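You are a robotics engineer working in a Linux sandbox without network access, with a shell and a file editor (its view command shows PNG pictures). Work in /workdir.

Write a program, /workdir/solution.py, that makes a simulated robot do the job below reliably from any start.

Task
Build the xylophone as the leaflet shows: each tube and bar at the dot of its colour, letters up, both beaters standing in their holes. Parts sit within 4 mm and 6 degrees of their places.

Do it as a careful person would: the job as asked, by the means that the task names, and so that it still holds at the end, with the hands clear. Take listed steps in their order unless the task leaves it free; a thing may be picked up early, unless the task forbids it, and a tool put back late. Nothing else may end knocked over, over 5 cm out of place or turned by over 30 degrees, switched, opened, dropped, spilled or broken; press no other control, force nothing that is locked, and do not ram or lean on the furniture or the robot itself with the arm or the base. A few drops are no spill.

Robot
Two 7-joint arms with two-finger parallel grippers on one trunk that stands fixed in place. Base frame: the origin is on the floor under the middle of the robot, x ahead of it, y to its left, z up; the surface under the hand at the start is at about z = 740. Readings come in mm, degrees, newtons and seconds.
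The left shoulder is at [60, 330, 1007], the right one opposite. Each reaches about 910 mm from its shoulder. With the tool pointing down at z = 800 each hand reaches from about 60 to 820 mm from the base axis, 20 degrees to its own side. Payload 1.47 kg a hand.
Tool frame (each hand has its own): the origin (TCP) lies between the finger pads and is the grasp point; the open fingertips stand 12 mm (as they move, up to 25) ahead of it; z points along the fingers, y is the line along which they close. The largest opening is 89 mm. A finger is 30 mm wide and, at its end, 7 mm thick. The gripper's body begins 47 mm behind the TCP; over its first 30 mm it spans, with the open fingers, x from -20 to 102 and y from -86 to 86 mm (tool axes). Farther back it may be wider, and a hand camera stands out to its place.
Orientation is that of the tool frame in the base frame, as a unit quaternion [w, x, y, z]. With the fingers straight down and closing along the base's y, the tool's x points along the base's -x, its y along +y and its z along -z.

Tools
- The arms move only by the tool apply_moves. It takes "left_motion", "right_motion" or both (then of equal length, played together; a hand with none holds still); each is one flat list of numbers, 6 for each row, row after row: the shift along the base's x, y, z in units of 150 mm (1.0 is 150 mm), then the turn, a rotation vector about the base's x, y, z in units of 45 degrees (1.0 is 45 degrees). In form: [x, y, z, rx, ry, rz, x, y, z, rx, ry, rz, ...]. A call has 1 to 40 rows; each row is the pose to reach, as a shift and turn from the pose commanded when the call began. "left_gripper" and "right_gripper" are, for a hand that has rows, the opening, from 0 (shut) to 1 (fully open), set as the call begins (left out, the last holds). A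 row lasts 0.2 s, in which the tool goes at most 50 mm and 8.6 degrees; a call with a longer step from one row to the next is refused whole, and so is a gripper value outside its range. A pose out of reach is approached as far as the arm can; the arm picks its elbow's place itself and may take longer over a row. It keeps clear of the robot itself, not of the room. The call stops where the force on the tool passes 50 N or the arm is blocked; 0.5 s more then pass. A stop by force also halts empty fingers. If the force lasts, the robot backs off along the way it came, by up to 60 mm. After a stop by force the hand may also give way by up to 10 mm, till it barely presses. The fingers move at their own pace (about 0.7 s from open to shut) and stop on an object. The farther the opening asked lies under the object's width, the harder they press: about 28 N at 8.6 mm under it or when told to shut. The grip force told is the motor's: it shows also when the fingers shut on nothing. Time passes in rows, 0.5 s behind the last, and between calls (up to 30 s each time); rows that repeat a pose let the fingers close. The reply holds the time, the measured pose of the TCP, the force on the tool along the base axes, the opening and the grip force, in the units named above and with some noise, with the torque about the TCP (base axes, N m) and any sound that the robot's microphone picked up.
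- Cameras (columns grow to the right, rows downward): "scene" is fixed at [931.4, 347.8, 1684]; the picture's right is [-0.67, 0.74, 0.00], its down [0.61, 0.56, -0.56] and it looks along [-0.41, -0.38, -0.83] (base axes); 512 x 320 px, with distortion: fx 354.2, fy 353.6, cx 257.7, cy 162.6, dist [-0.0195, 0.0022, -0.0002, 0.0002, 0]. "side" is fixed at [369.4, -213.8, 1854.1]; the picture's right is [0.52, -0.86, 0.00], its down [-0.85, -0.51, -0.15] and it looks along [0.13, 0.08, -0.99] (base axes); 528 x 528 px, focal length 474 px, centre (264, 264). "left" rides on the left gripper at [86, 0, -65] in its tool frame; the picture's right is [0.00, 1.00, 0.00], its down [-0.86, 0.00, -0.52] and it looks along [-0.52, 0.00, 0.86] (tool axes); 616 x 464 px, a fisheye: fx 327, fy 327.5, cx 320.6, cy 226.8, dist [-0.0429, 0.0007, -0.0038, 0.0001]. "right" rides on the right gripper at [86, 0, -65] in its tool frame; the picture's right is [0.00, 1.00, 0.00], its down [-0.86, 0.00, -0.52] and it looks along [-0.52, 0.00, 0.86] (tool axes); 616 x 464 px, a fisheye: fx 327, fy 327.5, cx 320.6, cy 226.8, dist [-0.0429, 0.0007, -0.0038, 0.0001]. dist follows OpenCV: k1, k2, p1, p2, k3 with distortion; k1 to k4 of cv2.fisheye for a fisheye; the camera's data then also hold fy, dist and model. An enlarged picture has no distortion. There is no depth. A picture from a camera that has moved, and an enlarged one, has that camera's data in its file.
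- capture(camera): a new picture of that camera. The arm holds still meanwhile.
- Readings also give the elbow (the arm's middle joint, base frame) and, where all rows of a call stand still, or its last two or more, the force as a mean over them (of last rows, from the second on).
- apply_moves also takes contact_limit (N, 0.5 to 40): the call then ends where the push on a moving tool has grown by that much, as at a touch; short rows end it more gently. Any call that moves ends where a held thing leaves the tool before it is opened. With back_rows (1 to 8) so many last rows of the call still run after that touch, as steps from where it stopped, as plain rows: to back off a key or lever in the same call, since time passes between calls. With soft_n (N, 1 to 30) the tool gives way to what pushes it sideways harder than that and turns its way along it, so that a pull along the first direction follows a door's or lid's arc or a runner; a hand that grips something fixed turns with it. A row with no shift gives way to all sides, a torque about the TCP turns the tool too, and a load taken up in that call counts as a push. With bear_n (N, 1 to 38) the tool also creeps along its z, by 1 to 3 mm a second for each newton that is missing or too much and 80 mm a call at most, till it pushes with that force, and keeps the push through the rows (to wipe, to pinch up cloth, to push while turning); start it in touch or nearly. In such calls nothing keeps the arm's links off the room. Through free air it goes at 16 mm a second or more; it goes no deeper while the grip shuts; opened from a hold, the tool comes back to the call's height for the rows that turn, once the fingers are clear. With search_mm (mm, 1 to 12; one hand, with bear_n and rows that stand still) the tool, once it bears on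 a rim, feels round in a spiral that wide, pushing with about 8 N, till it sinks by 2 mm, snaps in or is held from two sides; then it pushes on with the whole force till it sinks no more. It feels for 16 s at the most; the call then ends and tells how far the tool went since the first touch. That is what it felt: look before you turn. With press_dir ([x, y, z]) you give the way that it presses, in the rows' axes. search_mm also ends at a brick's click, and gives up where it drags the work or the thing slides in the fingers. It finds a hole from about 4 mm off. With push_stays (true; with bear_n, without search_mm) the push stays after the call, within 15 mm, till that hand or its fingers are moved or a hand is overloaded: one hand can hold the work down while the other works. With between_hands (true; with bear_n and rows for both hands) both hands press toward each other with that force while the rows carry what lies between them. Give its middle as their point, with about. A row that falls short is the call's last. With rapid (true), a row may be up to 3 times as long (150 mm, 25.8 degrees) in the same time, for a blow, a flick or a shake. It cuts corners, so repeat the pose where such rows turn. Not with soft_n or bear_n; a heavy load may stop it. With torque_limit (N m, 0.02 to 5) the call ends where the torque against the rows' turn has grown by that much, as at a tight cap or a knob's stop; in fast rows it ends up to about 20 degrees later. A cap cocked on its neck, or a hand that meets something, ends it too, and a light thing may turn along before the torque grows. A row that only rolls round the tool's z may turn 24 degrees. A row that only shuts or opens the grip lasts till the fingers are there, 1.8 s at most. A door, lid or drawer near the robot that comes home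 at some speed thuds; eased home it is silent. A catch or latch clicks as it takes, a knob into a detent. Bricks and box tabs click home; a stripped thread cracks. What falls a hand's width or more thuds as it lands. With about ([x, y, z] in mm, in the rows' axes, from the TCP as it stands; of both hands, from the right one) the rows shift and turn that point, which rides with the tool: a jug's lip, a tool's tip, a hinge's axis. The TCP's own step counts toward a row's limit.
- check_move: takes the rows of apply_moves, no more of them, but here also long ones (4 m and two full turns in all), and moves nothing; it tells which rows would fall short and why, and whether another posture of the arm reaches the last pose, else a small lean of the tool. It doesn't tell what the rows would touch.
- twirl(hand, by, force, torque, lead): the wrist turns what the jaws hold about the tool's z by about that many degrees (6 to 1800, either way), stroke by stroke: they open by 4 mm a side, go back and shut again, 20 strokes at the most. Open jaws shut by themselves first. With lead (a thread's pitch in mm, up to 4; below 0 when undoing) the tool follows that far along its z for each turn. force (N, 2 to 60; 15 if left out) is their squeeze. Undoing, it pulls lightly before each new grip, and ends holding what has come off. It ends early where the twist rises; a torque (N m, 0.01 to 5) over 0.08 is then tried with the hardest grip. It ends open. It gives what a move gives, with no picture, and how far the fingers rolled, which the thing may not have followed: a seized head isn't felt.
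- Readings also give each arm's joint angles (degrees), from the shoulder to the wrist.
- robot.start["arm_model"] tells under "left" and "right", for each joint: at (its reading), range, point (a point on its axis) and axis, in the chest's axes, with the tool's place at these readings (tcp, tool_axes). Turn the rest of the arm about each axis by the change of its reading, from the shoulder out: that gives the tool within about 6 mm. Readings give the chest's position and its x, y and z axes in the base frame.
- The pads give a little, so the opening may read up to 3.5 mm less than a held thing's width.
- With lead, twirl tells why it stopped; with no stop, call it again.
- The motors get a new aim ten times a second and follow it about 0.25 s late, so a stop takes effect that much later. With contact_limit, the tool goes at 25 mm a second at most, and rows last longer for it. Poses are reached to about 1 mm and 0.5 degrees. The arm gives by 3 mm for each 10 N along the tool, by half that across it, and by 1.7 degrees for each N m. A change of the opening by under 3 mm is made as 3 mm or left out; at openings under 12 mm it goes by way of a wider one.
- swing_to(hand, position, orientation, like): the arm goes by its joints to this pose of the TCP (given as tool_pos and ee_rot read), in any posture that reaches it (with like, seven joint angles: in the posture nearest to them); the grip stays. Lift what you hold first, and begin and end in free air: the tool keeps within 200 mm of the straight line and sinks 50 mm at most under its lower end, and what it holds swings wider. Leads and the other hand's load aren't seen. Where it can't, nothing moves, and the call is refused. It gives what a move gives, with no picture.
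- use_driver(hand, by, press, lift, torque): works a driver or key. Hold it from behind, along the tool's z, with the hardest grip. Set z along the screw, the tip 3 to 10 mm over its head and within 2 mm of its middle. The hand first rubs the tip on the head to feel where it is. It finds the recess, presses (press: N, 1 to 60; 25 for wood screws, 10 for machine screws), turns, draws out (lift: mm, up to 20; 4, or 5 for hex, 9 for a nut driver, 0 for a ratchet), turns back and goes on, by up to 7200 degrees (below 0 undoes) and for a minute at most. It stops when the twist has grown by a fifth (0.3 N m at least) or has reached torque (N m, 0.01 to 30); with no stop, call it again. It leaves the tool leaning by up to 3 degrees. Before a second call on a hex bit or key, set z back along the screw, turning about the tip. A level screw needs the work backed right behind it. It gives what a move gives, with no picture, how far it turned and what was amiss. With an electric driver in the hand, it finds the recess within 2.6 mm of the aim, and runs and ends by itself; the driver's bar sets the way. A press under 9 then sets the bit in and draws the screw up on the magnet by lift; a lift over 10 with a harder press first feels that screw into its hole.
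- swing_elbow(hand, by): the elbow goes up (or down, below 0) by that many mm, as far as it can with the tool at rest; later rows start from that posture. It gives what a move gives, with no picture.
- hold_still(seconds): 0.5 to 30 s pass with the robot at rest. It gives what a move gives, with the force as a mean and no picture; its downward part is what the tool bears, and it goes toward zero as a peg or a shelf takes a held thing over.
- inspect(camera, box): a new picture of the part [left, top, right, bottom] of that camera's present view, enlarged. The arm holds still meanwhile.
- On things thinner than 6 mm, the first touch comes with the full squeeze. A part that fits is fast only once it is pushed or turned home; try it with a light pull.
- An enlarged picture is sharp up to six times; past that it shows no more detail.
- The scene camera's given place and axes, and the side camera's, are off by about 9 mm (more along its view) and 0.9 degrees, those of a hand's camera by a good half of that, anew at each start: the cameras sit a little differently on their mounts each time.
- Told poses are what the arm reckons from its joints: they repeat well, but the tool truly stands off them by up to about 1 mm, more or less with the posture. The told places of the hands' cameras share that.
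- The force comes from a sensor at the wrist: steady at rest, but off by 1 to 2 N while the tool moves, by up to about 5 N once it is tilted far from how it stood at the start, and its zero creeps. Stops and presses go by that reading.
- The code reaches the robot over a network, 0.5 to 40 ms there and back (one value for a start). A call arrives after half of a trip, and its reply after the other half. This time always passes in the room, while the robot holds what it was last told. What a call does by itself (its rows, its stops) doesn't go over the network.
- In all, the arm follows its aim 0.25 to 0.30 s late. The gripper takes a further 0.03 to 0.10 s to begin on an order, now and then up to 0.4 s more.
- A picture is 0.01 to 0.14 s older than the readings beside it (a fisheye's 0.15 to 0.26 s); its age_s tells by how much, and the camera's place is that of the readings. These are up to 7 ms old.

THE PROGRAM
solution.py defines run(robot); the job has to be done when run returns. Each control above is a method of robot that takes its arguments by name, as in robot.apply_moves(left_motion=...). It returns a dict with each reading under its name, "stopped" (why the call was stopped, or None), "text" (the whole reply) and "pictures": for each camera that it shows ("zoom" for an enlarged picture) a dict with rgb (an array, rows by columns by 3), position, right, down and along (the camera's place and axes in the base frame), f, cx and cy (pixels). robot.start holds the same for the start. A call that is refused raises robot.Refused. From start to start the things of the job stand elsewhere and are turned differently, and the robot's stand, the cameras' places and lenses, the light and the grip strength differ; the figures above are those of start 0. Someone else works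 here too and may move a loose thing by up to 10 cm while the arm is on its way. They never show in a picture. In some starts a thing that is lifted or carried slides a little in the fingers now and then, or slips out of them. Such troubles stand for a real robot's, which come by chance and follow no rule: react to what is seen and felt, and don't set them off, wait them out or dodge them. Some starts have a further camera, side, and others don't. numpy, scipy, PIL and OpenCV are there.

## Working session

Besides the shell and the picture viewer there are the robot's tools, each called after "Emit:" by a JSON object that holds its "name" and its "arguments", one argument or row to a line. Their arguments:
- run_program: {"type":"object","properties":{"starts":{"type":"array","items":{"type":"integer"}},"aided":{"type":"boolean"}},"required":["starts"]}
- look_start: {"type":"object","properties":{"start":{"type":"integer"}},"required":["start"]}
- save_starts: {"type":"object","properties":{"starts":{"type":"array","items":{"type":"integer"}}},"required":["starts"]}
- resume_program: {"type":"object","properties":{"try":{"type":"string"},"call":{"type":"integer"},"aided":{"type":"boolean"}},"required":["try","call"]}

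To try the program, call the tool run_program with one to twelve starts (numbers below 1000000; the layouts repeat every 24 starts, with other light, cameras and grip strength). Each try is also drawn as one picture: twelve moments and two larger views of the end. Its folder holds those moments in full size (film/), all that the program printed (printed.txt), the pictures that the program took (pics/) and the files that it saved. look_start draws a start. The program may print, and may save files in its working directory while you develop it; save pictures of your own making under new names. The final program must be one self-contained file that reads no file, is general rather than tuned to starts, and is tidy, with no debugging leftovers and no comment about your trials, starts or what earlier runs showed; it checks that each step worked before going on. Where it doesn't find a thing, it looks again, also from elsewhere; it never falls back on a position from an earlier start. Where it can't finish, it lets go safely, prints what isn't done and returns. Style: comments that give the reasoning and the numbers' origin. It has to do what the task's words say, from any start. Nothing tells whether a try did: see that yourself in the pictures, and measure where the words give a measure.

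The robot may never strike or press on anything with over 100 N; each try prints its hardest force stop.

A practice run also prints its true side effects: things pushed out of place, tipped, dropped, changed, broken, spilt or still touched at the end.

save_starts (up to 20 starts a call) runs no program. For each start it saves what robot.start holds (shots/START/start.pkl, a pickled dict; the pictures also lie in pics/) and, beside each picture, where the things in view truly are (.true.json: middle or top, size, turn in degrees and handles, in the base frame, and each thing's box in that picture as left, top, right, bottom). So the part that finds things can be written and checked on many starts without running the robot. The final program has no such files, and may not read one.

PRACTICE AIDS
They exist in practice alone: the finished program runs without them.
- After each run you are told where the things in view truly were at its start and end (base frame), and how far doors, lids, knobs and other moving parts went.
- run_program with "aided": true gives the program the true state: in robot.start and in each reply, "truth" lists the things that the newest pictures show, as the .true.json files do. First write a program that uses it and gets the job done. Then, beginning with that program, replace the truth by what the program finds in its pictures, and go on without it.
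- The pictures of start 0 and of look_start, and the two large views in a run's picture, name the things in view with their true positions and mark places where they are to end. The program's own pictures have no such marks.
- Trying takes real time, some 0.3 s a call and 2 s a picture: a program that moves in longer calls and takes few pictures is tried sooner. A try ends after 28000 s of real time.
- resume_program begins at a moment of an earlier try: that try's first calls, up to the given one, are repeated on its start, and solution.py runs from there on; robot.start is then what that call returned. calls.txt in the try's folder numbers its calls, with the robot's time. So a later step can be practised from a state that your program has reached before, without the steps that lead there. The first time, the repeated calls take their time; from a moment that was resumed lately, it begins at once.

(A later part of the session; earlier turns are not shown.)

```bash
cd /workdir && cat src/a_head.py src/b_view.py src/c_frame.py
```

```text
"""Builds the xylophone in the leaflet's order: six tubes, six bars, two beaters.

Everything is found with the two hand cameras, by fitting the known shapes of the parts to
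the edges in a picture. Each camera's mount is first calibrated on the frame. For the tight
fits, the held part and the frame are measured in one and the same picture, so that errors of
the arm and of the camera's place cancel. Lengths are in mm, angles in degrees, and a pose is
a 4 x 4 matrix in the base frame unless said otherwise.
"""
import contextlib
import functools
import itertools
from collections import namedtuple

import cv2
import numpy as np
from scipy.ndimage import maximum_filter1d
from scipy.optimize import least_squares
from scipy.spatial.transform import Rotation

# ---------------------------------------------------------------- geometry

X, Y, Z = np.eye(3)
inv = np.linalg.inv
norm = np.linalg.norm


def pose(position=(0, 0, 0), axes=np.eye(3)):
    T = np.eye(4)
    T[:3, :3], T[:3, 3] = axes, position
    return T


def turn(axis, degrees):
    return pose(axes=Rotation.from_rotvec(np.multiply(axis, degrees), degrees=True).as_matrix())


def apply(T, points):
    return np.asarray(points, float) @ T[:3, :3].T + T[:3, 3]


def unit(v):
    return v / np.maximum(norm(v, axis=-1, keepdims=True), 1e-9)


def nudge(T, d):
    """T shifted by d[:3] and turned about its own origin by d[3:], both in base axes."""
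    return pose(T[:3, 3] + d[:3], turn(d[3:], 1)[:3, :3] @ T[:3, :3])


def gap(A, B):
    """The d for which nudge(A, d) is B."""
    rotation = Rotation.from_matrix(B[:3, :3] @ A[:3, :3].T)
    return np.r_[B[:3, 3] - A[:3, 3], rotation.as_rotvec(degrees=True)]


def raised(T, height):
    return pose(Z * height) @ T


def heading(v):
    return np.degrees(np.arctan2(v[1], v[0]))


def angle(a, b):
    return np.degrees(np.arccos(np.clip(unit(a) @ unit(b), -1, 1)))


def wrap(degrees):
    return (degrees + 180) % 360 - 180


def ramp(x, low, high):
    """0 at low, 1 at high, straight between."""
    return np.clip((x - low) / (high - low), 0, 1)


def grid(*axes):
    return np.stack(np.meshgrid(*axes, indexing="ij"), -1).reshape(-1, len(axes)).astype(float)


class Solid:
    """A box, or a cylinder along its z, that can be hit or can hide what lies behind it."""

    def __init__(self, T, low, high, round_=False):
        self.T = T @ pose(np.add(low, high) / 2)
        self.half = np.abs(np.subtract(high, low)) / 2
        self.round = round_

    def local(self, points):
        return (points - self.T[:3, 3]) @ self.T[:3, :3]

    def distance(self, points):
        p = self.local(points)
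        d = np.abs(p) - self.half
        if self.round:
            d = np.stack([np.hypot(p[..., 0], p[..., 1]) - self.half[0], d[..., 2]], -1)
        return norm(np.maximum(d, 0), axis=-1) + np.minimum(d.max(-1), 0)

    def hides(self, eye, points, grow):
        """Whether the lines of sight pass through the solid, grown by so many mm."""
        start = self.local(eye)
        way = self.local(points) - start + 1e-9
        half = self.half + grow
        a, b = (-half - start) / way, (half - start) / way
        enter, leave = np.minimum(a, b), np.maximum(a, b)
        if self.round:
            square = (way[:, :2] ** 2).sum(1)
            middle = -way[:, :2] @ start[:2] / square
            spread = middle ** 2 - (start[:2] @ start[:2] - half[0] ** 2) / square
            spread = np.sign(spread) * np.sqrt(np.abs(spread))
            enter[:, :2], leave[:, :2] = (middle - spread)[:, None], (middle + spread)[:, None]
        return np.maximum(enter.max(1), 0) < np.minimum(leave.min(1), 1)

    def surface(self, step):
        counts = np.ceil(2 * self.half / step).astype(int) + 1
        p = grid(*(np.linspace(-1, 1, n) for n in counts))
        p = p[np.abs(p).max(1) > 0.999]
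        if self.round:
            flat = p[:, :2]
            p[:, :2] = unit(flat) * np.abs(flat).max(1, keepdims=True)
        return apply(self.T, p * self.half)


def cylinder(T, radius, z0, z1):
    return Solid(T, (-radius, -radius, z0), (radius, radius, z1), True)


def hidden(eye, points, solids, grow):
    out = np.zeros(len(points), bool)
    for solid in solids:
        out |= solid.hides(eye, points, grow)
    return out


def clearance(points, solids):
    """The least distance from the points (last two axes) to any of the solids."""
    least = np.full(points.shape[:-2], 1e3)
    for solid in solids:
        least = np.minimum(least, solid.distance(points).min(-1))
    return least


# ---------------------------------------------------------------- pictures

COLOURS = ("red", "orange", "yellow", "green", "blue", "purple")
# Middle and half-width of each paint's hue, and the saturation from which it begins to count
# and counts fully. Orange and yellow lie next to the wood, so they must be more saturated.
PAINT = {"red": (3, 15, 0.15, 0.35), "orange": (26, 13, 0.45, 0.62), "yellow": (51, 14, 0.22, 0.48),
         "green": (130, 40, 0.10, 0.25), "blue": (215, 20, 0.16, 0.32),
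         "purple": (275, 28, 0.12, 0.28)}
# What an edge looks like on the way out: any change, brighter, darker, or the paint ends.
ANY, BRIGHTER, DARKER, PAINT_ENDS = range(4)


class View:
    """One picture of a hand camera, with the camera's corrected place."""

    def __init__(self, picture, mount, white, screens=()):
        axes = np.stack([picture["right"], picture["down"], picture["along"]], 1)
        self.told = pose(picture["position"], Rotation.from_matrix(axes).as_matrix())
        self.focal = np.array([picture["f"], picture.get("fy", picture["f"])])
        self.centre = np.array([picture["cx"], picture["cy"]])
        self.fisheye = picture["dist"] if picture.get("model") == "fisheye" else None
        self.rgb = picture["rgb"].astype(np.float32) / 255 / np.float32(white)
        self.screens = list(screens)        # the own fingers, which hide a part of the picture
        self.maps = {"rgb": self.rgb,
                     "hsv": cv2.cvtColor(cv2.GaussianBlur(self.rgb, (0, 0), 0.8), cv2.COLOR_RGB2HSV)}
        self.set_mount(mount)

    def set_mount(self, mount):
        self.T = self.told @ nudge(np.eye(4), mount)
        self.eye = self.T[:3, 3]

    def project(self, points):
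        c = (points - self.eye) @ self.T[:3, :3]
        side = np.hypot(c[..., 0], c[..., 1]) + 1e-9
        theta = np.arctan2(side, c[..., 2])
        if self.fisheye is None:
            radius = np.tan(np.minimum(theta, 1.4))
        else:
            radius = theta * np.polyval([*self.fisheye[::-1], 1], np.minimum(theta, 1.3) ** 2)
        return c[..., :2] * (radius / side)[..., None] * self.focal + self.centre

    def inside(self, uv, border=3):
        """In the picture, and in the circle that the fisheye lights (about 57 degrees)."""
        size = np.array(self.rgb.shape[1::-1])
        ok = ((uv > border) & (uv < size - 1 - border)).all(-1)
        if self.fisheye is not None:
            ok &= norm((uv - self.centre) / self.focal, axis=-1) < 0.96
        return ok

    def sees(self, points, screens=()):
        return (self.inside(self.project(points))
                & ~hidden(self.eye, points, [*self.screens, *screens], 2.0))

    def map(self, name):
        """A picture that tells, from 0 to 1, how much each pixel looks like the named stuff."""
        if name not in self.maps:
            hue, saturation, value = cv2.split(self.map("hsv"))
            bright = value / np.percentile(value, 80)
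            if name == "dark":      # grey or black, and darker than what lies round it
                against = value / (cv2.dilate(value, np.ones((61, 61))) + 0.02)
                result = ramp(against, 0.68, 0.45) * ramp(saturation * against, 0.20, 0.10)
            elif name == "uneven":  # near an edge; grain and noise stay below 0.05
                soft = np.sqrt(cv2.GaussianBlur(self.rgb, (0, 0), 1.5))
                result = ramp(cv2.morphologyEx(soft, cv2.MORPH_GRADIENT, np.ones((5, 5))).max(2), 0, 0.1)
            elif name == "wood":    # pale where the light is strong, unlike the dark floor
                result = (ramp(np.abs(hue - 38), 26, 16) * ramp(saturation, 0.06, 0.16)
                          * ramp(bright, 0.4, 0.65))
                result = np.maximum(result, 0.7 * ramp(value, 0.90, 0.97))
            else:
                middle, width, low, high = PAINT[name]
                result = (ramp(np.abs(wrap(hue - middle)), width, width / 2)
                          * ramp(saturation, low, high) * ramp(bright, 0.08, 0.2))
                if name == "yellow":    # glare turns this paint, and no other, quite white
                    result = np.maximum(result, 0.4 * ramp(value, 0.85, 0.95) * ramp(saturation, 0.3, 0.2))
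            self.maps[name] = result.astype(np.float32)
        return self.maps[name]

    def sample(self, name, uv):
        """The named map at pixels given as rows by columns by 2."""
        return cv2.remap(self.map(name), uv.astype(np.float32), None, cv2.INTER_LINEAR)

    def share(self, name, points, screens=()):
        """The mean of a map over those of the points that are in sight (0 if none is)."""
        points = points[self.sees(points, screens)]
        return float(self.sample(name, self.project(points)[None]).mean()) if len(points) else 0.0


def white_of(rgb):
    """The camera's colour cast, taken from the grey table and the white leaflet."""
    pixels = rgb.reshape(-1, 3)[::7].astype(float)
    white = np.ones(3)
    for tolerance in (0.3, 0.15, 0.1):
        high, low = (pixels / white).max(1), (pixels / white).min(1)
        grey = pixels[(high > 60) & (high < 235) & (high - low < tolerance * high)]
        if len(grey) > 100:
            white = np.median(grey / grey.mean(1, keepdims=True), 0)
    return white


# A model's edges are rows of: point, direction along the edge, direction outward, look.

def line(a, b, outward, look, step=5.0):
    a, b = np.asarray(a, float), np.asarray(b, float)
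    n = max(2, int(norm(b - a) / step))
    points = a + (b - a) * ((np.arange(n) + 0.5) / n)[:, None]
    return np.hstack([points, np.tile([*unit(b - a), *outward, look], (n, 1))])


def arc(centre, radius, look, n, middle=0.0, span=360.0):
    a = np.radians(middle + span * ((np.arange(n) + 0.5) / n - 0.5))
    outward = np.stack([np.cos(a), np.sin(a), np.zeros(n)], 1)
    return np.hstack([centre + radius * outward, np.cross(Z, outward), outward,
                      np.full((n, 1), look)])


def flanks(eye, radius, z0, z1, look, step=3.0):
    """The two lines along which the eye sees a cylinder about the z axis end."""
    spread = np.degrees(np.arccos(min(1.0, radius / norm(eye[:2]))))
    sides = [turn(Z, heading(eye) + s * spread)[:3, 0] for s in (1, -1)]
    return np.vstack([line(radius * n + Z * z0, radius * n + Z * z1, n, look, step) for n in sides])


def placed_edges(T, edges):
    turned = edges[:, 3:9].reshape(-1, 3) @ T[:3, :3].T
    return np.hstack([apply(T, edges[:, :3]), turned.reshape(-1, 6), edges[:, 9:]])


def match_edges(view, edges, paint, reach):
    """Looks across each model edge, reach pixels each way, for the step that suits it best.

    Returns the pixels found, the directions looked in, and how clear each step is (0 to 1).
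    """
    points, look = edges[:, :3], edges[:, 9:]
    uv = view.project(points)
    along = unit(view.project(points + 0.2 * edges[:, 3:6]) - uv)
    across = along[:, ::-1] * [1, -1]
    across *= np.where(((view.project(points + 0.2 * edges[:, 6:9]) - uv) * across).sum(1) < 0,
                       -1, 1)[:, None]
    steps = np.arange(-reach - 1, reach + 1.01, 0.5)
    ray = uv[:, None] + steps[None, :, None] * across[:, None]
    rgb = sum(view.sample("rgb", ray + k * along[:, None]) for k in (-1, 0, 1)) / 3
    change = np.sqrt(rgb[:, 4:]) - np.sqrt(rgb[:, :-4])     # the root lifts edges in the shade
    ray, steps = ray[:, 2:-2], steps[2:-2]
    strength = norm(change, axis=2)
    rises = change.sum(2) > 0
    suits = np.where(look == BRIGHTER, rises, np.where(look == DARKER, ~rises, 1.0))
    if paint:
        # Glare can bleach the paint, so a step without it still counts for a little.
        drop = (view.sample(paint, ray - 2.5 * across[:, None])
                - view.sample(paint, ray + 2.5 * across[:, None]))
        suits = np.where(look == PAINT_ENDS, np.clip(0.3 + drop, 0.05, 1), suits)
    peak = np.zeros(strength.shape, bool)
    peak[:, 1:-1] = (strength[:, 1:-1] >= strength[:, :-2]) & (strength[:, 1:-1] > strength[:, 2:])
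    worth = peak * suits * strength / (strength + 0.12)
    best = (worth * np.exp(-(steps / reach) ** 2)).argmax(1)
    # The root also shifts an edge toward its dark side, so its place comes from the plain values.
    rows = np.arange(len(best))
    plain = norm(rgb[:, 4:] - rgb[:, :-4], axis=2)
    near = np.clip(best[:, None] + np.arange(-2, 3), 1, len(steps) - 2)
    top = near[rows, plain[rows[:, None], near].argmax(1)]
    a, b, c = (plain[rows, top + k] for k in (-1, 0, 1))
    offset = steps[top] + np.clip(0.25 * (a - c) / np.minimum(a - 2 * b + c, -1e-6), -0.25, 0.25)
    return uv + offset[:, None] * across, across, ramp(worth[rows, best], 0.04, 0.25)


class Fit:
    """A shape's pose, refined on the edges of one picture.

    slack holds how far the guess may be off (three shifts and three turns, along the given
    axes); reach is how far, in mm, the edges are looked for at first. support is the share of
    the visible edges that were found where the fitted shape puts them.
    """

    def __init__(self, view, shape, guess, slack, reach=4.0, screens=(), axes=np.eye(3)):
        self.view, self.T, self.support, self.count = view, guess, 0.0, 0
        prior = np.kron(np.eye(2), axes.T) / np.asarray(slack, float)[:, None]
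        scale = view.focal[0] / norm(guess[:3, 3] - view.eye)
        for width in np.geomspace(max(3.0, reach * scale), 2.5, 5).round()[[0, 0, 1, 2, 2, 3, 4, 4]]:
            local = shape.edges(apply(inv(self.T), view.eye))
            local = local[view.sees(apply(self.T, local[:, :3]), screens)]
            if len(local) < 12:
                return
            self.points = local[:, :3]
            self.found, self.across, self.clear = match_edges(
                view, placed_edges(self.T, local), shape.paint, width)
            for _ in range(3):
                self.improve(guess, prior, width / 4)
        self.count = len(local)
        self.support = float((self.clear * (np.abs(self.misfit(self.T)) < 1.2)).mean())

    def misfit(self, T):
        return ((self.view.project(apply(T, self.points)) - self.found) * self.across).sum(1)

    def improve(self, guess, prior, outlier):
        """One Gauss-Newton step. Neighbouring samples err alike, hence a whole pixel as error."""
        error = self.misfit(self.T)
        slope = np.stack([self.misfit(nudge(self.T, d)) - error for d in np.eye(6) * 0.01], 1) * 100
        weight = np.sqrt(self.clear) / (1 + (error / outlier) ** 2)
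        A = np.vstack([slope * weight[:, None], prior])
        b = np.r_[error * weight, prior @ gap(guess, self.T)]
        self.T = nudge(self.T, -np.linalg.lstsq(A, b, rcond=None)[0])


def scan(view, layers, centre, radius, yaws, cell, count, screens=()):
    """Slides and turns a template over the picture, as seen from above.

    A layer is (map's name, points, weight); the points' x and y count from the thing's origin
    and their z is the height in the room. Points out of sight score a fixed 0.3, so a thing
    that is partly hidden can still win. Returns the best places as (score, x, y, yaw).
    """
    n = int(radius / cell)
    pad = int(max(norm(points[:, :2], axis=1).max() for _, points, _ in layers) / cell) + 2
    ticks = np.arange(-n - pad, n + pad + 1) * cell
    plans, taps = {}, []
    for name, points, weight in layers:
        for point in points:
            key = (name, 3 * round(point[2] / 3))
            if key not in plans:
                plane = grid(ticks + centre[0], ticks + centre[1], [key[1]])
                uv = view.project(plane).reshape(len(ticks), -1, 2)
                seen = view.sees(plane, screens).reshape(len(ticks), -1)
                plan = np.where(seen, view.sample(name, uv), 0.3).astype(np.float32)
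                plans[key] = cv2.GaussianBlur(plan, (0, 0), 0.6)
            taps.append((plans[key], point, np.float32(weight / len(points))))
    spots = np.array([point for _, point, _ in taps])
    size = 2 * n + 1
    scores = np.zeros((len(yaws), size, size), np.float32)
    for score, yaw in zip(scores, yaws):
        cells = (apply(turn(Z, yaw), spots)[:, :2] / cell).round().astype(int) + pad
        for (plan, _, weight), (i, j) in zip(taps, cells):
            score += weight * plan[i:i + size, j:j + size]
    best = []
    for _ in range(count):
        k, i, j = np.unravel_index(scores.argmax(), scores.shape)
        best.append((float(scores[k, i, j]), centre[0] + (i - n) * cell, centre[1] + (j - n) * cell,
                     float(yaws[k])))
        near = int(15 / cell)
        alike = np.abs(wrap(np.asarray(yaws) - yaws[k])) < 25
        scores[alike, max(0, i - near):i + near + 1, max(0, j - near):j + near + 1] = -9
    return best


# ---------------------------------------------------------------- the frame

# The sizes of the frame and the parts were measured in calibrated pictures of the hand cameras.
TABLE = 740.0
DECK = TABLE + 98.0


class Frame:
    """Origin: the middle of the deck's top; x runs from the red end to the beaters' block."""

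    paint = None
    HALF_LENGTH, HALF_WIDTH = 170.0, 70.0
    SLOT_X = -138.0 + 46.0 * np.arange(6)
    PIN_Y = 53.0 - 2.8 * np.arange(6)           # the rails run through the pins
    RAIL_TOP, FELT, PIN_TOP = 20.0, 2.0, 42.0
    HOLE_RADIUS, DOT_Y = 14.0, -64.5
    SOCKETS = np.array([[147.0, 35.0, 0.0], [147.0, -35.0, 0.0]])
    SOCKET_RADIUS, SOCKET_DEPTH = 4.2, 47.5

    def __init__(self):
        self.T = None
        slope = heading([self.SLOT_X[5] - self.SLOT_X[0], self.PIN_Y[5] - self.PIN_Y[0]])
        self.rails = [pose((-24, s * 46.06, 0)) @ turn(Z, s * slope) for s in (1, -1)]

    def rail_solids(self, T):
        return [Solid(T @ rail, (-138, -5, 0), (138, 5, self.RAIL_TOP)) for rail in self.rails]

    def pin_solids(self, T, slots=range(6)):
        return [cylinder(T @ pose((self.SLOT_X[i], s * self.PIN_Y[i], 0)), 2, self.RAIL_TOP,
                         self.PIN_TOP) for i in slots for s in (1, -1)]

    def solids(self, T):
        body = Solid(T, (-self.HALF_LENGTH, -self.HALF_WIDTH, TABLE - DECK),
                     (self.HALF_LENGTH, self.HALF_WIDTH, 0))
        return [body, *self.rail_solids(T), *self.pin_solids(T)]

    def edges(self, eye):
        a, b = self.HALF_LENGTH, self.HALF_WIDTH
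        flat = [line((-a, s * b, 0), (a, s * b, 0), s * Y, ANY) for s in (1, -1)]
        flat += [line((s * a, -b, 0), (s * a, b, 0), s * X, ANY) for s in (1, -1)]
        flat += [arc(X * x, self.HOLE_RADIUS, BRIGHTER, 20) for x in self.SLOT_X]
        flat += [arc((x, self.DOT_Y, 0), 5, ANY, 8) for x in self.SLOT_X]
        flat += [arc(socket, self.SOCKET_RADIUS, BRIGHTER, 16) for socket in self.SOCKETS]
        flat += [line((-155, -58.8, 0), (114, -58.8, 0), Y, BRIGHTER),
                 line((115, -69, 0), (115, -60, 0), X, BRIGHTER, 2)]
        flat = np.vstack(flat)
        edges = [flat[~hidden(eye, flat[:, :3], self.rail_solids(np.eye(4)), 1.2)]]
        for rail in self.rails:
            seen_from = apply(inv(rail), eye)
            for out, a, b, step in ((Y, (-135, 5), (135, 5), 6), (-Y, (-135, -5), (135, -5), 6),
                                    (X, (138, -4), (138, 4), 2), (-X, (-138, -4), (-138, 4), 2)):
                # On the side that faces the eye, the dark felt ends at its lower edge.
                z = self.RAIL_TOP - self.FELT * ((seen_from - (*a, 0)) @ out > 0)
                edges.append(placed_edges(rail, line((*a, z), (*b, z), out, BRIGHTER, step)))
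        return np.vstack(edges)

    def template(self, bars):
        """Wood with dark rails and a dark strip; bars are the slots whose bars lie on it."""
        def bare(points):
            covered = (np.abs(points[:, :1] - self.SLOT_X[list(bars)]) < 20).any(1)
            return points[~covered] + Z * DECK

        wood = bare(np.vstack([grid(np.arange(-160, 115, 23), [-22, 22, 64], [0]),
                               grid([128, 145, 162], [-60, -15, 15, 60], [0])]))
        dark = bare(np.vstack([*(apply(rail, grid(np.arange(-135, 136, 11.5), [0], [self.RAIL_TOP]))
                                 for rail in self.rails),
                               grid(self.SLOT_X[:5] + 23, [self.DOT_Y], [0])]))
        around = bare(np.vstack([grid([-180, 180], [-50, 0, 50], [0]),
                                 grid(np.arange(-150, 160, 50), [-80, 80], [0])]))
        layers = [("wood", wood, 1.0), ("dark", dark, 1.0), ("wood", dark, -0.5),
                  ("wood", around, -0.3)]
        return layers + [(COLOURS[i], grid([self.SLOT_X[i] - 9, self.SLOT_X[i] + 9], [-60, -25, 25, 60],
                                           [DECK + 34]), 0.2) for i in bars]


def calibrate(fits):
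    """The camera's mount error and the frame's pose, from fits of the frame seen from all round.

    Returns both and the median misfit, in pixels, of the picture that agrees least.
    """
    first = fits[0].T

    def frame_pose(x):
        return pose((x[6], x[7], DECK)) @ turn(Z, x[8])

    def misfits(x):
        for fit in fits:
            fit.view.set_mount(x[:6])
        return [(fit.misfit(frame_pose(x)) * fit.clear)[used] for fit, used in zip(fits, good)]

    def residuals(x):
        # The mount is good to about 6 mm and 0.6 degrees.
        return np.concatenate([*misfits(x), x[:3] / 6, x[3:6] * 3])

    good = [(np.abs(fit.misfit(fit.T)) < 1.5) & (fit.clear > 0.2) for fit in fits]
    x = np.r_[np.zeros(6), first[:2, 3], heading(first[:3, 0])]
    x = least_squares(residuals, x).x
    x = least_squares(residuals, x, loss="soft_l1").x
    return x[:6], frame_pose(x), max(np.median(np.abs(m)) for m in misfits(x))
```

```bash
cd /workdir && cat src/d_parts.py
```

```text
# ---------------------------------------------------------------- the parts

def ring(radius, z, n=12):
    return arc(Z * z, radius, ANY, n)[:, :3]


def rim(eye, radius, z, face, n):
    """The edge where a cylinder about z meets its end face, which looks up (1) or down (-1)."""
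    edges = arc(Z * z, radius, PAINT_ENDS, n)
    to_eye = eye - edges[:, :3]
    wall_seen, face_seen = (to_eye * edges[:, 6:9]).sum(1) > 0, to_eye[:, 2] * face > 0
    edges[wall_seen & face_seen, 9] = ANY
    edges[wall_seen != face_seen, 8] = face
    return edges[wall_seen | face_seen]


# A way to hold a part: its pose in the tool's frame, the distance of the pads, and a cost.
Grip = namedtuple("Grip", "T span cost")


def pinch(point, attitude, bearing, tilt, depth, span, cost):
    """A grip on that point of a part that lies turned by attitude.

    The pads' lowest corner goes so deep below the point, which stays 8 mm from their side.
    """
    x, a = -np.clip(tilt / 4, -7, 7), np.radians(abs(tilt))
    z = fingertip(span) - (depth - (15 - abs(x)) * np.sin(a)) / np.cos(a)
    return Grip(pose((x, 0, z)) @ inv(tool_axes(bearing, tilt)) @ attitude @ pose(-point), span, cost)


class Part:
    """What tubes, bars and beaters have in common.

    T is the pose last seen, None if unknown; the part's z points up when it is built in. Its
    leads are the points that enter first, and travel is the way from there to its place.
    """

    spins = range(0, 360, 15)       # turns about its z that change nothing
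    leanings = [turn(Y, a) for a in (68, 110, 45, 135, 14)]     # how it may lie against things
    floor = TABLE + 3               # between the table and the boards on it
    lift = 30.0                     # takes it clear of what it stands in
    leeway = [(0, np.eye(4))]       # the leans with which it may go in, and their costs
    play = [3, 1, 3, 0.7, 3, 0.7]   # how it may sit off in the fingers, in the tool's axes
    clearance = 0.75                # to each side, between its leads and the frame

    def __init__(self, slot, name, last_seen):
        self.slot, self.name, self.last_seen = slot, name, np.array(last_seen, float)
        self.T, self.seated = None, False
        self.missed = []            # the tool's poses from which it couldn't be taken

    def lose(self, where):
        self.T, self.last_seen = None, where[:2]

    def points(self, T):
        return np.vstack([solid.surface(8) for solid in self.solids(T)])

    def resting(self, attitude, level):
        """Its pose, turned so, with its middle over x = y = 0 and its lowest point on the level."""
        T = attitude @ pose(-self.middle)
        return raised(T, level - self.points(T)[:, 2].min())

    def rests(self):
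        """How it can rest on the table, the way in which it comes first."""
        return [self.resting(attitude, self.floor) for attitude in self.attitudes]

    def odd_rests(self):
        """Where else a fall can leave it: in a hole, on the frame or on other parts, leaning."""
        levels = (DECK, DECK + Frame.RAIL_TOP, DECK + Frame.PIN_TOP, TABLE + 35)
        return [raised(np.eye(4), DECK + self.place[2, 3]),
                *(self.resting(A, level) for level in levels for A in self.attitudes),
                *(self.resting(A, level) for level in (self.floor, DECK) for A in self.leanings)]

    def yaws(self, rest, step):
        return np.arange(0, self.spins[1] if abs(rest[2, 2]) > 0.999 else 360, step)

    def template(self, rest):
        """Its stuff where it shows from above, and none of it round about."""
        on, off = self.outline(rest)
        return [(self.stuff, apply(rest, on), 1.0), (self.stuff, apply(rest, off), -0.7)]

    def in_sight(self, view, T, screens):
        """The share of its edges that the picture can show."""
        return view.sees(apply(T, self.edges(apply(inv(T), view.eye))[:, :3]), screens).mean()

    def likeness(self, view, T, screens):
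        """How much its upper side looks like its stuff. Its walls reflect what lies round it."""
        upper = apply(T, self.outline(T)[0])
        shares = {c: view.share(c, upper, screens) for c in {*COLOURS, self.stuff}}
        return shares.pop(self.stuff) - max(shares.values())

    def right_way(self, view, T, screens):
        """The pose, put right where the shape alone leaves it open."""
        return T

    def judge(self, view, guess, screens):
        """Fits it near the guess. Returns a mark from 0 to 1 and the pose."""
        # A round part that stands is known to be plumb.
        plumb = len(self.spins) > 2 and abs(guess[2, 2]) > 0.997
        slack = [10, 10, 3, 0.6, 0.6, 1] if plumb else [8] * 6
        fit = Fit(view, self, guess, slack, 5, screens)
        if 0.3 < fit.support < 0.9 and not plumb:
            fit = max(fit, Fit(view, self, fit.T, slack, 5, screens), key=lambda f: f.support)
        mark = (fit.support * ramp(self.likeness(view, fit.T, screens), 0, 0.25)
                * ramp(self.in_sight(view, fit.T, screens), 0.2, 0.6))
        return mark, self.right_way(view, fit.T, screens)

    def sightings(self, view, rest, centre, radius, screens):
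        """Marks and poses of what looks most like it, resting that way near the centre."""
        yaws = self.yaws(rest, 15 if rest[2, 2] > 0.9 and len(self.spins) > 2 else 6)
        spots = scan(view, self.template(rest), centre, radius, yaws, 2.5, 5, screens[:1])
        return [self.judge(view, pose((x, y, 0)) @ turn(Z, yaw) @ rest, screens)
                for score, x, y, yaw in spots if score > 0.2]


class Tube(Part):
    """Origin: the middle of its open top. It hangs in its hole by the collar."""

    LENGTHS = (86.0, 77.0, 68.0, 57.0, 51.0, 43.0)
    COLLAR, COLLAR_HEIGHT, BODY, BORE = 16.5, 13.5, 13.25, 11.4     # radii, but for the height
    BOTTOM = 2.0

    def __init__(self, slot):
        super().__init__(slot, f"{COLOURS[slot]} tube", (560, 250))
        self.length = self.LENGTHS[slot]
        self.paint = self.stuff = COLOURS[slot]
        self.middle = -Z * self.length / 2
        self.place = pose((Frame.SLOT_X[slot], 0, self.COLLAR_HEIGHT))
        self.travel = self.length - self.COLLAR_HEIGHT
        self.leads = np.array([[0, 0, -self.length]])
        lying = turn(Y, 90 + np.degrees((self.BODY - self.COLLAR) / self.travel))
        self.attitudes = [np.eye(4), lying, turn(X, 180)]
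        # Costs and attitudes in which it may be set down for a new grip, which comes from +x.
        self.stands = [(0, np.eye(4)), (10, lying)]

    def solids(self, T):
        return [cylinder(T, self.COLLAR, -self.COLLAR_HEIGHT, 0),
                cylinder(T, self.BODY, -self.length, -self.COLLAR_HEIGHT)]

    def edges(self, eye):
        floor = arc(Z * (self.BOTTOM - self.length), self.BORE, DARKER, 36)
        mouth = eye + (floor[:, :3] - eye) * eye[2] / (eye[2] - floor[:, 2:3])
        floor = floor[(norm(mouth, axis=1) < self.BORE - 1.2) & (eye[2] > 0)]
        edges = [rim(eye, self.COLLAR, 0, 1, 48), flanks(eye, self.COLLAR, -self.COLLAR_HEIGHT, 0, PAINT_ENDS)]
        if eye[2] > 0.15 * norm(eye):
            edges.append(arc(0 * Z, self.BORE, BRIGHTER, 36))
        # Where the floor shows through the mouth, it tells best how the tube leans: the outer
        # wall is then seen at a graze, and mirrors what lies behind it.
        if len(floor) < 8:
            edges += [rim(eye, self.BODY, -self.length, -1, 48),
                      flanks(eye, self.BODY, -self.length, -self.COLLAR_HEIGHT, PAINT_ENDS, 2.5)]
        edges = np.vstack(edges)
        behind = hidden(eye, edges[:, :3] + edges[:, 6:9] * 0.5, self.solids(np.eye(4)), -0.1)
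        return np.vstack([edges[~behind], floor])

    def outline(self, rest):
        if rest[2, 2] > 0.85:
            return ring(14, 0), np.vstack([ring(21, 0), ring(5, 0, 4)])
        if rest[2, 2] < -0.85:
            return np.vstack([ring(9, -self.length), ring(14, -7)]), ring(22, -self.length)
        z, up = np.linspace(-self.length + 4, -4, 6), turn(Z, heading(rest[2]))
        return (apply(up, np.vstack([grid([10], [-8, 0, 8], z), grid([8], [-13, 13], [-4, -9])])),
                apply(up, np.vstack([grid([0], [-21, 21], z), grid([0], [-17, 17], z[:2]),
                                     grid([0], [-8, 0, 8], [7, -self.length - 7])])))

    def grips(self):
        collar, span = -Z * self.COLLAR_HEIGHT / 2, 2 * self.COLLAR
        # Standing, by the collar at the pads' ends, so that the fingers clear the rails.
        grips = [Grip(pose(Z * z) @ inv(tool_axes(0, tilt)), span, cost) for tilt, z, cost in
                 ((33, 14, 0), (41, 14, 0.3), (24, 13, 0.6), (48, 15, 1), (10, 12, 1.5), (31, 20, 3))]
        grips += [pinch(collar, turn(Y, 90), bearing, tilt, depth, span, cost + (11 - depth) / 2)
                  for bearing, tilt, cost in LYING for depth in (11, 7)]
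        # Upended, by its foot; or end to end, where it lies along a wall.
        grips += [pinch(Z * (6 - self.length), turn(X, 180), 0, tilt, 11, 2 * self.BODY, 5)
                  for tilt in (55, 65, -33)]
        return grips + [pinch(self.middle, turn(Y, 90), bearing, 15, 9, self.length, 7)
                        for bearing in (90, -90) if self.length < OPEN - 8]


# Bearings, tilts and costs of grips on a round part that lies with its top toward +x. Standing
# it up is a quarter turn: the hand leans to one side first, as far as the camera's bracket lets
# it, and ends leaning to the other. The last four only serve to turn it round on the table.
LYING = ((0, -35, 2), (0, -29, 2.3), (0, -20, 3.5), (180, 55, 3), (180, 63, 3.3),
         (0, 31, 4), (180, 31, 4), (0, 5, 4.5), (180, 5, 4.5))


class Bar(Part):
    """Origin: the middle of the face with the letter; y runs along the bar."""

    LENGTHS = (190.0, 179.0, 169.0, 155.0, 147.0, 134.0)
    WIDTH, THICK, HOLE = 32.0, 14.0, 3.6
    spins = (0, 180)
    attitudes = [np.eye(4), turn(Y, 24), turn(Y, 90)]
    leanings = [turn(X, pitch) @ turn(Y, roll) for pitch, roll in
                ((18, 0), (0, 55), (38, 0), (15, 30), (15, -30), (60, 0), (25, 90))]
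    # Flat; rolled or steep, to topple on its back when let go; or letter down, to be turned round.
    stands = [(0, np.eye(4)), (8, turn(Y, 45)), (8, turn(Y, -45)),
              *((pitch / 4, turn(X, pitch)) for pitch in (42, 52, 62)), (25, turn(Z, 90) @ turn(Y, 180))]
    floor = TABLE + 8               # the rack's rails are 13 mm high
    travel = Frame.PIN_TOP - Frame.RAIL_TOP
    leeway = [(0, np.eye(4)), (3, turn(Y, 7)), (3, turn(Y, -7))]
    play = [3, 1.5, 3, 4, 4, 4]
    clearance = 1.6

    def __init__(self, slot):
        super().__init__(slot, f"{COLOURS[slot]} bar", (620, -300))
        self.length = self.LENGTHS[slot]
        self.paint = self.stuff = COLOURS[slot]
        self.place = pose((Frame.SLOT_X[slot], 0, Frame.RAIL_TOP + self.THICK))
        self.leads = grid([0], Frame.PIN_Y[slot] * np.array([1, -1]), [-self.THICK])
        self.middle = -Z * self.THICK / 2
        self.half = np.array([self.WIDTH, self.length, self.THICK]) / 2

    def solids(self, T):
        return [Solid(T, self.middle - self.half, self.middle + self.half)]

    def edges(self, eye):
        faces = [s * axis for axis in (X, Y, Z) for s in (1, -1)]
        # How wide each face looks, in mm. The far edge of a mere sliver can't be told apart.
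        shown = [(unit(eye - self.middle - n * self.half) @ n) * (self.WIDTH if n[2] else self.THICK)
                 for n in faces]
        edges = []
        for (a, wide_a), (b, wide_b) in itertools.combinations(zip(faces, shown), 2):
            if a @ b == 0 and max(wide_a, wide_b) > 4:
                corner, along = self.middle + (a + b) * self.half, np.cross(a, b) * self.half
                if min(wide_a, wide_b) > 0:
                    outward, look = (b if wide_a > wide_b else a), ANY
                else:
                    outward, look = a + b, PAINT_ENDS
                edges.append(line(corner - along * 0.95, corner + along * 0.95, outward, look,
                                  4 if along[1] else 2.5))
        for z, wide in ((0, shown[4]), (-self.THICK, shown[5])):
            if wide > 8:
                edges += [arc((0, y, z), self.HOLE, BRIGHTER, 14) for y in self.leads[:, 1]]
        return np.vstack(edges)

    def outline(self, rest):
        y = np.array([-0.46, -0.36, -0.17, 0.17, 0.36, 0.46]) * self.length
        ends = np.array([-1, 1]) * (self.length / 2 + 8)
        if abs(rest[2, 2]) > 0.5 * abs(rest[2, 0]):
            z = [0 if rest[2, 2] > 0 else -self.THICK]
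            return grid([-11, 11], y, z), np.vstack([grid([-24, 24], y, z), grid([-10, 0, 10], ends, z)])
        x = [np.sign(rest[2, 0]) * self.WIDTH / 2]
        return grid(x, y, [-4, -10]), np.vstack([grid(x, y, [8, -22]), grid(x, ends, [-4, -7, -10])])

    def right_way(self, view, T, screens):
        """Its shape is the same either way up; only the white letter tells."""
        over = T @ pose(2 * self.middle) @ turn(Y, 180)
        facing, other = (T, over) if apply(inv(T), view.eye)[2] > self.middle[2] else (over, T)
        patch = apply(facing, grid(np.arange(-8, 9), np.arange(-7, 8), [0]))
        if angle(view.eye - facing[:3, 3], facing[:3, 2]) > 62 or not view.sees(patch, screens).all():
            return T
        pale = np.sqrt(view.sample("rgb", view.project(patch).reshape(17, 15, 2))).min(2)
        # Thin pale strokes: a letter gives 0.11 and more, plain paint 0.06 at most.
        strokes = np.percentile(cv2.morphologyEx(pale, cv2.MORPH_TOPHAT, np.ones((7, 7))), 90)
        if strokes > 0.08:
            return facing
        return other if strokes < 0.05 and np.median(pale) < 0.85 else T     # unless glare hides it

    def grip(self, side, along, tilt, lean, depth, cost):
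        """Across the bar, from the side that a turn about its length brings up, and tilted along
        it. At no lean the fingers' lowest corner goes so deep below that side."""
        top = turn(Y, side)
        height, width = np.abs(top[:3, 2]) @ self.half, 2 * np.abs(top[:3, 0]) @ self.half
        sine, cosine = np.sin(np.radians(tilt)), np.cos(np.radians(tilt))
        hand = (pose(self.middle + Y * along) @ top @ turn(Z, 90) @ turn(X, lean)
                @ pose((-14 * sine, 0, height - depth + 15 * sine + fingertip(width) * cosine))
                @ tool_axes(0, tilt))
        cost += abs(tilt - 31) / 30 + abs(lean) / 5 + (14 - depth) / 4 + abs(along) / 40
        return Grip(inv(hand), 2 * np.abs(hand[:3, 1]) @ self.half, cost)

    def grips(self):
        # A lean gains reach; the pads then pinch two opposite edges, and friction keeps the bar
        # from rolling. A bar that lies letter down is taken steeply by an end and swung over.
        end, product = self.length / 2 - 20, itertools.product
        ways = [*product([0], (0, -22, 22), (31, 44, 16, 0), (0, 6, -6, 11, -11, 16, -16, 20, -20),
                         (14, 11, 8), [0]),
                *product([0], (end, -end), (31, 50, 5), (0, 14, -14), (11, 8), [1]),
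                *product([90, -90], (0, end, -end), (31, 5), (0, 20, -20), [13], [3]),
                *product([180], [-end], (72, 64), [0], [11], [1]),
                *product([180], (0, end, -end), (31, 5), (0, 14, -14), [11], [3])]
        return [self.grip(*way) for way in ways]


class Beater(Part):
    """Origin: the middle of its ball."""

    BALL, SHAFT, length = 12.0, 3.5, 173.0          # two radii, and from the origin to the tip
    attitudes = [np.eye(4), turn(Y, 87.2)]
    stands = [(0, attitudes[1])]
    travel = Frame.SOCKET_DEPTH
    lift = 50.0
    middle = 0 * Z
    paint, stuff = None, "dark"

    def __init__(self, slot):
        super().__init__(slot, f"beater {slot + 1}", (690, 280))
        self.place = pose(Frame.SOCKETS[slot] + Z * (self.length - self.travel))
        self.leads = np.array([[0, 0, -self.length]])

    def solids(self, T):
        return [cylinder(T, self.BALL, -8, 8), cylinder(T, 9, -self.BALL, self.BALL),
                cylinder(T, self.SHAFT, -self.length, -self.BALL)]

    def edges(self, eye):
        seen = self.BALL / norm(eye)
        ball = arc(Z * self.BALL * seen, self.BALL * np.sqrt(1 - seen ** 2), BRIGHTER, 40)
        shaft = np.vstack([flanks(eye, self.SHAFT, -self.length, -self.BALL, ANY, 4),
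                           arc(-Z * self.length, self.SHAFT, ANY, 10, heading(eye), 130)])
        shaft[-10:, 8] = -1
        shaft = shaft[np.cos(np.arcsin(1.1 * seen)) > unit(shaft[:, :3] - eye) @ unit(-eye)]
        return np.vstack([placed_edges(turn(Z, heading(eye)) @ turn(Y, angle(Z, eye)), ball), shaft])

    def outline(self, rest):
        level = pose(axes=rest[:3, :3].T)
        return apply(level, np.vstack([ring(9, 0), ring(4, 0, 4)])), apply(level, ring(17, 0))

    def template(self, rest):
        layers = super().template(rest)
        if rest[2, 2] < 0.9:
            z = np.arange(-20, -self.length, -15)
            layers += [("orange", apply(rest, grid([0], [0], z)), 1.0),
                       ("orange", apply(rest, grid([0], [-8, 8], z)), -1.0)]
        return layers

    def judge(self, view, guess, screens):
        # It can only stand in a hole, which hides its end.
        hole = [cylinder(guess, 20, -self.length - 10, self.travel - self.length)]
        return super().judge(view, guess, screens + hole * bool(guess[2, 2] > 0.99))

    def grips(self):
        # By the ball. Held upright at tilts of 36 to 58 degrees, it would hide its tip.
        span = 2 * self.BALL
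        grips = [Grip(pose(Z * 12) @ inv(tool_axes(0, tilt)), span, cost)
                 for tilt, cost in ((24, 0), (31, 0.3), (12, 0.6))]
        # Lying, also by the shaft; far down it only to turn it round, as the ball blocks the view.
        for down, depth, width, extra, ways in (
                (0, 9, span, 0, LYING[1:]), (0, 6, span, 1.5, LYING[1:]), (45, 7, 7, 2, LYING[1:]),
                (90, 5, 7, 4, LYING[5:]), (125, 3.5, 7, 7, LYING[5:])):
            grips += [pinch(-Z * down, turn(Y, 90), bearing, tilt, depth, width, cost + extra)
                      for bearing, tilt, cost in ways]
        return grips
```

```bash
cd /workdir && cat src/e_arm.py src/f_plan.py
```

```text
# ---------------------------------------------------------------- the hand

CAMERA = np.array([86.0, 0.0, -65.0])       # in the tool's frame
SIGHT = np.array([-0.517, 0.0, 0.856])
OPEN = 89.0


def fingertip(width):
    """How far the tips stand ahead of the TCP: they swing on 55 mm links, from 12 to 25 mm."""
    return np.sqrt(55.0 ** 2 - (width / 2 - 9) ** 2) - 30.0


def finger_solids(T, width):
    """Pad, backing plate, knuckle and outer link of both fingers, as seen from the side."""
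    tip, inner = fingertip(width), width / 2
    solids = []
    for s in (1, -1):
        solids += [Solid(T, (-15, s * inner, tip - 38), (15, s * (inner + 7), tip)),
                   Solid(T, (-12, s * (inner + 7), tip - 40), (12, s * (inner + 13), tip - 7)),
                   Solid(T, (-18, s * (inner + 2), -47), (18, s * (inner + 20), tip - 38)),
                   Solid(T, (-14, s * (inner + 20), -75), (14, s * (inner + 43), tip - 50))]
    return solids


def body_solids(T):
    """The gripper's body, the camera on its bracket and the wrist."""
    return [Solid(T, (-22, -52, -77), (22, 52, -47)), Solid(T, (-40, -56, -160), (40, 56, -77)),
            Solid(T, (40, -25, -110), (104, 25, -47)), cylinder(T, 55, -300, -160)]


def tool_axes(azimuth, tilt, lean=0.0):
    """Fingers down, camera on the azimuth's side; the fingers then tilted toward that side
    (at 31 degrees the camera looks straight down) and leaned across it."""
    return turn(Z, azimuth) @ turn(X, lean) @ turn(Y, -tilt) @ turn(X, 180)


@functools.lru_cache(None)
def hand_points(width):
    """Points all over the hand, in the tool's frame; closest on the fingers' ends."""
    fingers = finger_solids(np.eye(4), width)
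    return np.vstack([*(solid.surface(step) for solid, step in zip(fingers, (4, 4, 9, 12) * 2)),
                      *(solid.surface(22) for solid in body_solids(np.eye(4)))])


def azimuth(T):
    return wrap(heading(T[:3, 1]) + 90)


def backed(T, distance):
    """The tool drawn upward along its pads, so that they don't brush what lies between them."""
    return pose(unit(Z - T[:3, 1] * T[2, 1]) * distance) @ T


class Setback(Exception):
    """A step didn't work out."""


class Arm:
    """One arm with its gripper and camera."""

    # From the arm model: the last joint lies 247 mm behind the TCP and 76 mm beside the wrist;
    # upper arm and forearm measure 298 and 351 mm, and their sum is the longest stretch.
    HAND, OFFSET, UPPER, FORE = 247.0, 76.0, 298.0, 351.0
    LONGEST = UPPER + FORE - 9

    def __init__(self, robot, readings, side):
        self.robot, self.readings, self.side = robot, readings, side
        chest = pose(readings["chest position"], np.transpose(readings["chest axes"]))
        self.shoulder = apply(chest, readings["arm_model"][side]["point"][0])
        self.sign = np.sign(self.shoulder[1])
        self.home = pose((430, self.sign * 450, TABLE + 360)) @ tool_axes(0, 25)
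        self.mount, self.white = np.zeros(6), None

    @property
    def tool(self):
        w, *xyz = self.readings[f"{self.side}_ee_rot"]
        return pose(self.readings[f"{self.side}_tool_pos"], Rotation.from_quat([*xyz, w]).as_matrix())

    @property
    def width(self):
        return self.readings[f"{self.side}_width"]

    @property
    def holds(self):
        """Whether shut fingers have something between them; a beater's shaft is the thinnest."""
        return self.width > 2.5

    def wrist(self, T):
        """Where the wrist is for that pose of the tool, counted from the shoulder."""
        axis = T[:3, 2]
        last = T[:3, 3] - self.HAND * axis - self.shoulder
        return last - self.OFFSET * unit(last - axis * (last @ axis))

    def twist(self, T):
        """About the last joint's angle, which ends at 175 degrees each way."""
        return wrap(azimuth(T) - heading(T[:3, 3] - self.HAND * T[:3, 2] - self.shoulder))

    def forearm(self, T):
        """The wrist's place and the direction from it to the elbow, which is taken to be up."""
        wrist = self.wrist(T)
        stretch, out = norm(wrist), unit(wrist)
        cosine = min(1.0, (self.FORE ** 2 + stretch ** 2 - self.UPPER ** 2) / (2 * self.FORE * stretch))
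        return self.shoulder + wrist, unit(Z - out * out[2]) * np.sqrt(1 - cosine ** 2) - out * cosine

    def strain(self, T):
        """0 for a pose that the arm takes easily, more near its limits, infinite beyond them."""
        if T[2, 2] > -0.2:
            return np.inf
        wrist, back = self.forearm(T)
        stretch, twist = norm(wrist - self.shoulder), abs(self.twist(T))
        if not 190 < stretch < self.LONGEST or twist > 150:
            return np.inf
        # The hand must stay bent down or aside from the forearm's own axis, which points 13
        # degrees lower than the line from the elbow. Else the wrist flips and loses reach.
        across = unit(np.cross(wrist - self.shoulder, Z))
        under = np.cross(across, back) * np.cos(np.radians(13)) + back * np.sin(np.radians(13))
        down, aside = np.degrees(np.arcsin([under, across] @ T[:3, 2]))
        bend = np.hypot(down, aside) if down > 0 else abs(aside) + down / 2
        return (2 * ramp(stretch, 590, self.LONGEST) ** 2 + ramp(twist, 20, 150)
                + 8 * ramp(bend, 38, 5) ** 2)

    def within_reach(self, T):
        """T, drawn toward the shoulder as far as it takes."""
        for _ in range(60):
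            if norm(self.wrist(T)) < self.LONGEST:
                break
            T = pose(5 * unit((self.shoulder - T[:3, 3]) * [1, 1, 0])) @ T
        return T

    def viewpoint(self, target, bearing, tilt, distance):
        """The tool's pose that aims the camera at the target; bearing 0 is from the shoulder."""
        axes = tool_axes(heading(target - self.shoulder) + bearing, tilt)
        return self.within_reach(pose(target - apply(axes, CAMERA + SIGHT * distance)) @ axes)

    def between(self, A, B, step):
        """Rows of poses from A to B. The tool's axis takes the shortest way, and the roll about
        it the way that stays within the last joint's range."""
        shift = B[:3, 3] - A[:3, 3]
        swing = unit(np.cross(A[:3, 2], B[:3, 2])) * angle(A[:3, 2], B[:3, 2])
        expected = self.twist(A) - self.twist(B)
        roll = expected + wrap(heading((inv(turn(swing, 1) @ A) @ B)[:2, 0]) - expected)
        n = int(max(norm(shift) / step, np.hypot(norm(swing), roll) / min(7.5, step / 2))) + 1
        return [nudge(A, np.r_[shift, swing] * t) @ turn(Z, roll * t) for t in np.arange(1, n + 1) / n]

    def call(self, name, **arguments):
        reply = getattr(self.robot, name)(**arguments)
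        self.readings.update(reply)
        return reply["stopped"] and reply["stopped"].split(";")[0]

    def play(self, start, path, opening=None, **options):
        rows = [gap(start, T) / [150, 150, 150, 45, 45, 45] for T in path]
        if opening is not None:
            options[f"{self.side}_gripper"] = min(1.0, float(opening) / OPEN)
        return self.call("apply_moves", **{f"{self.side}_motion": np.ravel(rows).tolist()}, **options)

    def move(self, *waypoints, step=40.0, **options):
        """Goes straight from pose to pose. Returns why it was stopped, or None."""
        path = [self.tool]
        for goal in waypoints:
            if norm(gap(path[-1], goal)) > 0.01 or len(path) == 1:
                path += self.between(path[-1], goal, step)
        path.append(path[-1])       # the arm and its pictures lag by a row
        for i in range(0, len(path) - 1, 22):       # 22 rows stay below half a turn
            stopped = self.play(path[i], path[i + 1:i + 23], **options)
            if stopped:
                return stopped
        return None

    def set_fingers(self, opening):
        """Three rows leave the fingers time for a late start."""
        self.play(self.tool, [self.tool] * 3, opening)

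    def swing(self, T):
        """Goes by the joints into the posture with the elbow up and the wrist bent down."""
        x, y, z, w = Rotation.from_matrix(T[:3, :3]).as_quat().tolist()
        like = [-self.sign * heading(self.wrist(T)), 0, 0, 100, 0, 90, self.sign * self.twist(T)]
        try:
            return self.call("swing_to", hand=self.side, position=T[:3, 3].tolist(),
                             orientation=[w, x, y, z], like=[float(joint) for joint in like])
        except self.robot.Refused:
            return self.move(T)

    def look(self):
        picture = self.robot.capture(camera=self.side)["pictures"][self.side]
        if self.white is None:
            self.white = white_of(picture["rgb"])
        own = finger_solids(self.tool, self.width) + body_solids(self.tool)[:1]
        return View(picture, self.mount, self.white, own)


# ---------------------------------------------------------------- choosing a grip

HOVER = 60.0        # above the grip: the fingers are clear and the camera is close
SLACKEN = 6.0       # the fingers open by this much to let go; bars lie only 14 mm apart
MIDDLE = np.array([600.0, 0.0, DECK])       # of the part of the table that the hands can serve

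# The tool's pose at the part and the fingers' opening on the way there. Then either a grip and
# whether it takes the part directly to its place, or the shift by which the part is dragged.
Plan = namedtuple("Plan", "cost arm tool opening grip direct drag", defaults=(None, False, None))
# The part's pose when it is down, and how far above that it may be, or is to be, let go.
Put = namedtuple("Put", "cost goal drop")


def room(arm, poses, width, solids):
    """The least distance of the hand and the forearm (55 mm in radius) from the solids."""
    wrist, back = arm.forearm(poses[0])
    ends = np.array([poses[0][:3, 3], wrist])
    near = [solid for solid in solids if solid.distance(ends).min() < 200]
    return min(clearance(np.vstack([apply(T, hand_points(round(width))) for T in poses]), near),
               clearance(wrist + np.outer([0, 70, 140], back), near) - 55)


def cheapest(options, examine, bound=np.inf):
    """Examines (least possible cost, option) pairs in turn till none can beat the best."""
    best = None
    for least, option in sorted(options, key=lambda pair: pair[0]):
        if least >= bound:
            break
        result = examine(least, option, bound)
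        if result and result.cost < bound:
            best, bound = result, result.cost
    return best


def effort(arm, start, T, lift):
    """The arm's strain at T and above it. Turning costs a little, so that a choice is kept."""
    strain = arm.strain(T)
    if strain == np.inf:
        return strain
    return max(strain, arm.strain(raised(T, lift))) + norm(gap(start, T)[3:]) / 150


def reluctance(part, T):
    """What has failed once would likely fail again."""
    return 4 * sum(norm(gap(T, missed)) < 20 for missed in part.missed)


def best_pick(arm, part, grip, solids, bound):
    def examine(cost, T, _):
        for opening in (min(grip.span + 16, OPEN), grip.span + 8):
            free = room(arm, [backed(T, d) for d in (0, 18, 40, 80)], opening, solids)
            if free > 1.5 and room(arm, [T], grip.span, solids) > 0.5:
                cost += 2 * ramp(free, 6, 1.5) + ramp(opening - grip.span, 16, 8) + reluctance(part, T)
                return Plan(cost, arm, T, opening, grip)
        return None

    poses = [part.T @ turn(Z, spin) @ inv(grip.T) for spin in part.spins]
    return cheapest([(effort(arm, arm.tool, T, part.lift), T) for T in poses], examine, bound)


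def best_put(arm, start, part, grip, puts, solids, bound=np.inf):
    """The best of the puts, spun as suits the arm and let go as low as the hand has room for."""
    def examine(cost, put, _):
        for drop in np.arange(0, put.drop + 0.1, 2):
            T = raised(put.goal, drop) @ inv(grip.T)
            if all(room(arm, [backed(T, d)], grip.span + SLACKEN, solids) > 1.5 for d in (0, 12, 30, 60)):
                return Put(cost + drop / 5, put.goal, drop)
        return None

    options = []
    for spin in part.spins:
        spun = turn(Z, spin)
        hand = spun @ inv(grip.T)
        options += [(put.cost + effort(arm, start, put.goal @ hand, part.travel + 10),
                     put._replace(goal=put.goal @ spun)) for put in puts if put.cost < bound]
    return cheapest(options, examine, bound)


def best_drag(arm, part, solids):
    """A way to draw the part into the open, with the shut fingers' tips pressed on its top."""
    points = part.points(part.T)
    middle = points.mean(0)
    axis = np.linalg.svd(points - middle, full_matrices=False)[2][0]
    along, extent = heading(axis), (points - middle) @ axis
    # What it rests on is not in its way.
    beside = [s for s in solids if s.surface(500)[:, 2].max() > points[:, 2].min() + 6]

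    def gaps(shift):
        return np.minimum(clearance((points + shift)[:, None], beside), 50)

    def examine(cost, option, _):
        T, shift = option
        way = [pose(shift * t) @ T for t in (0, 0.5, 1)]
        if room(arm, way, 0, solids) > 2 and room(arm, [backed(T, HOVER)], 40, solids) > 2:
            return Plan(cost + reluctance(part, T), arm, T, 40, drag=shift)
        return None

    shifts = []
    for yaw, distance in itertools.product(along + np.arange(0, 360, 22.5), (20, 48)):
        shift = turn(Z, yaw)[:3, 0] * distance
        if all(gaps(shift * t).min() > min(0, gaps(0).min()) - 2 for t in (0.25, 0.5, 1)):
            outlying = norm(np.maximum(np.abs(middle + shift - MIDDLE)[:2] - (140, 400), 0))
            shifts.append(((50 - gaps(shift).mean()) / 2 + outlying / 5, shift))
    options = []
    for extra, at in zip((2, 0, 2), np.linspace(extent.min() + 12, extent.max() - 12, 3)):
        top = np.r_[(middle + at * axis)[:2], points[np.abs(extent - at) < 8, 2].max()]
        for yaw, tilt in itertools.product(along + np.arange(0, 360, 30), (0, 31, 50, -20)):
            T = pose(top) @ tool_axes(yaw, tilt) @ pose((13 * np.sign(tilt), 0, -fingertip(0)))
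            least = extra + abs(tilt) / 60 + effort(arm, arm.tool, T, HOVER)
            options += [(least + cost, (T, shift)) for cost, shift in shifts]
    return cheapest(options, examine)
```

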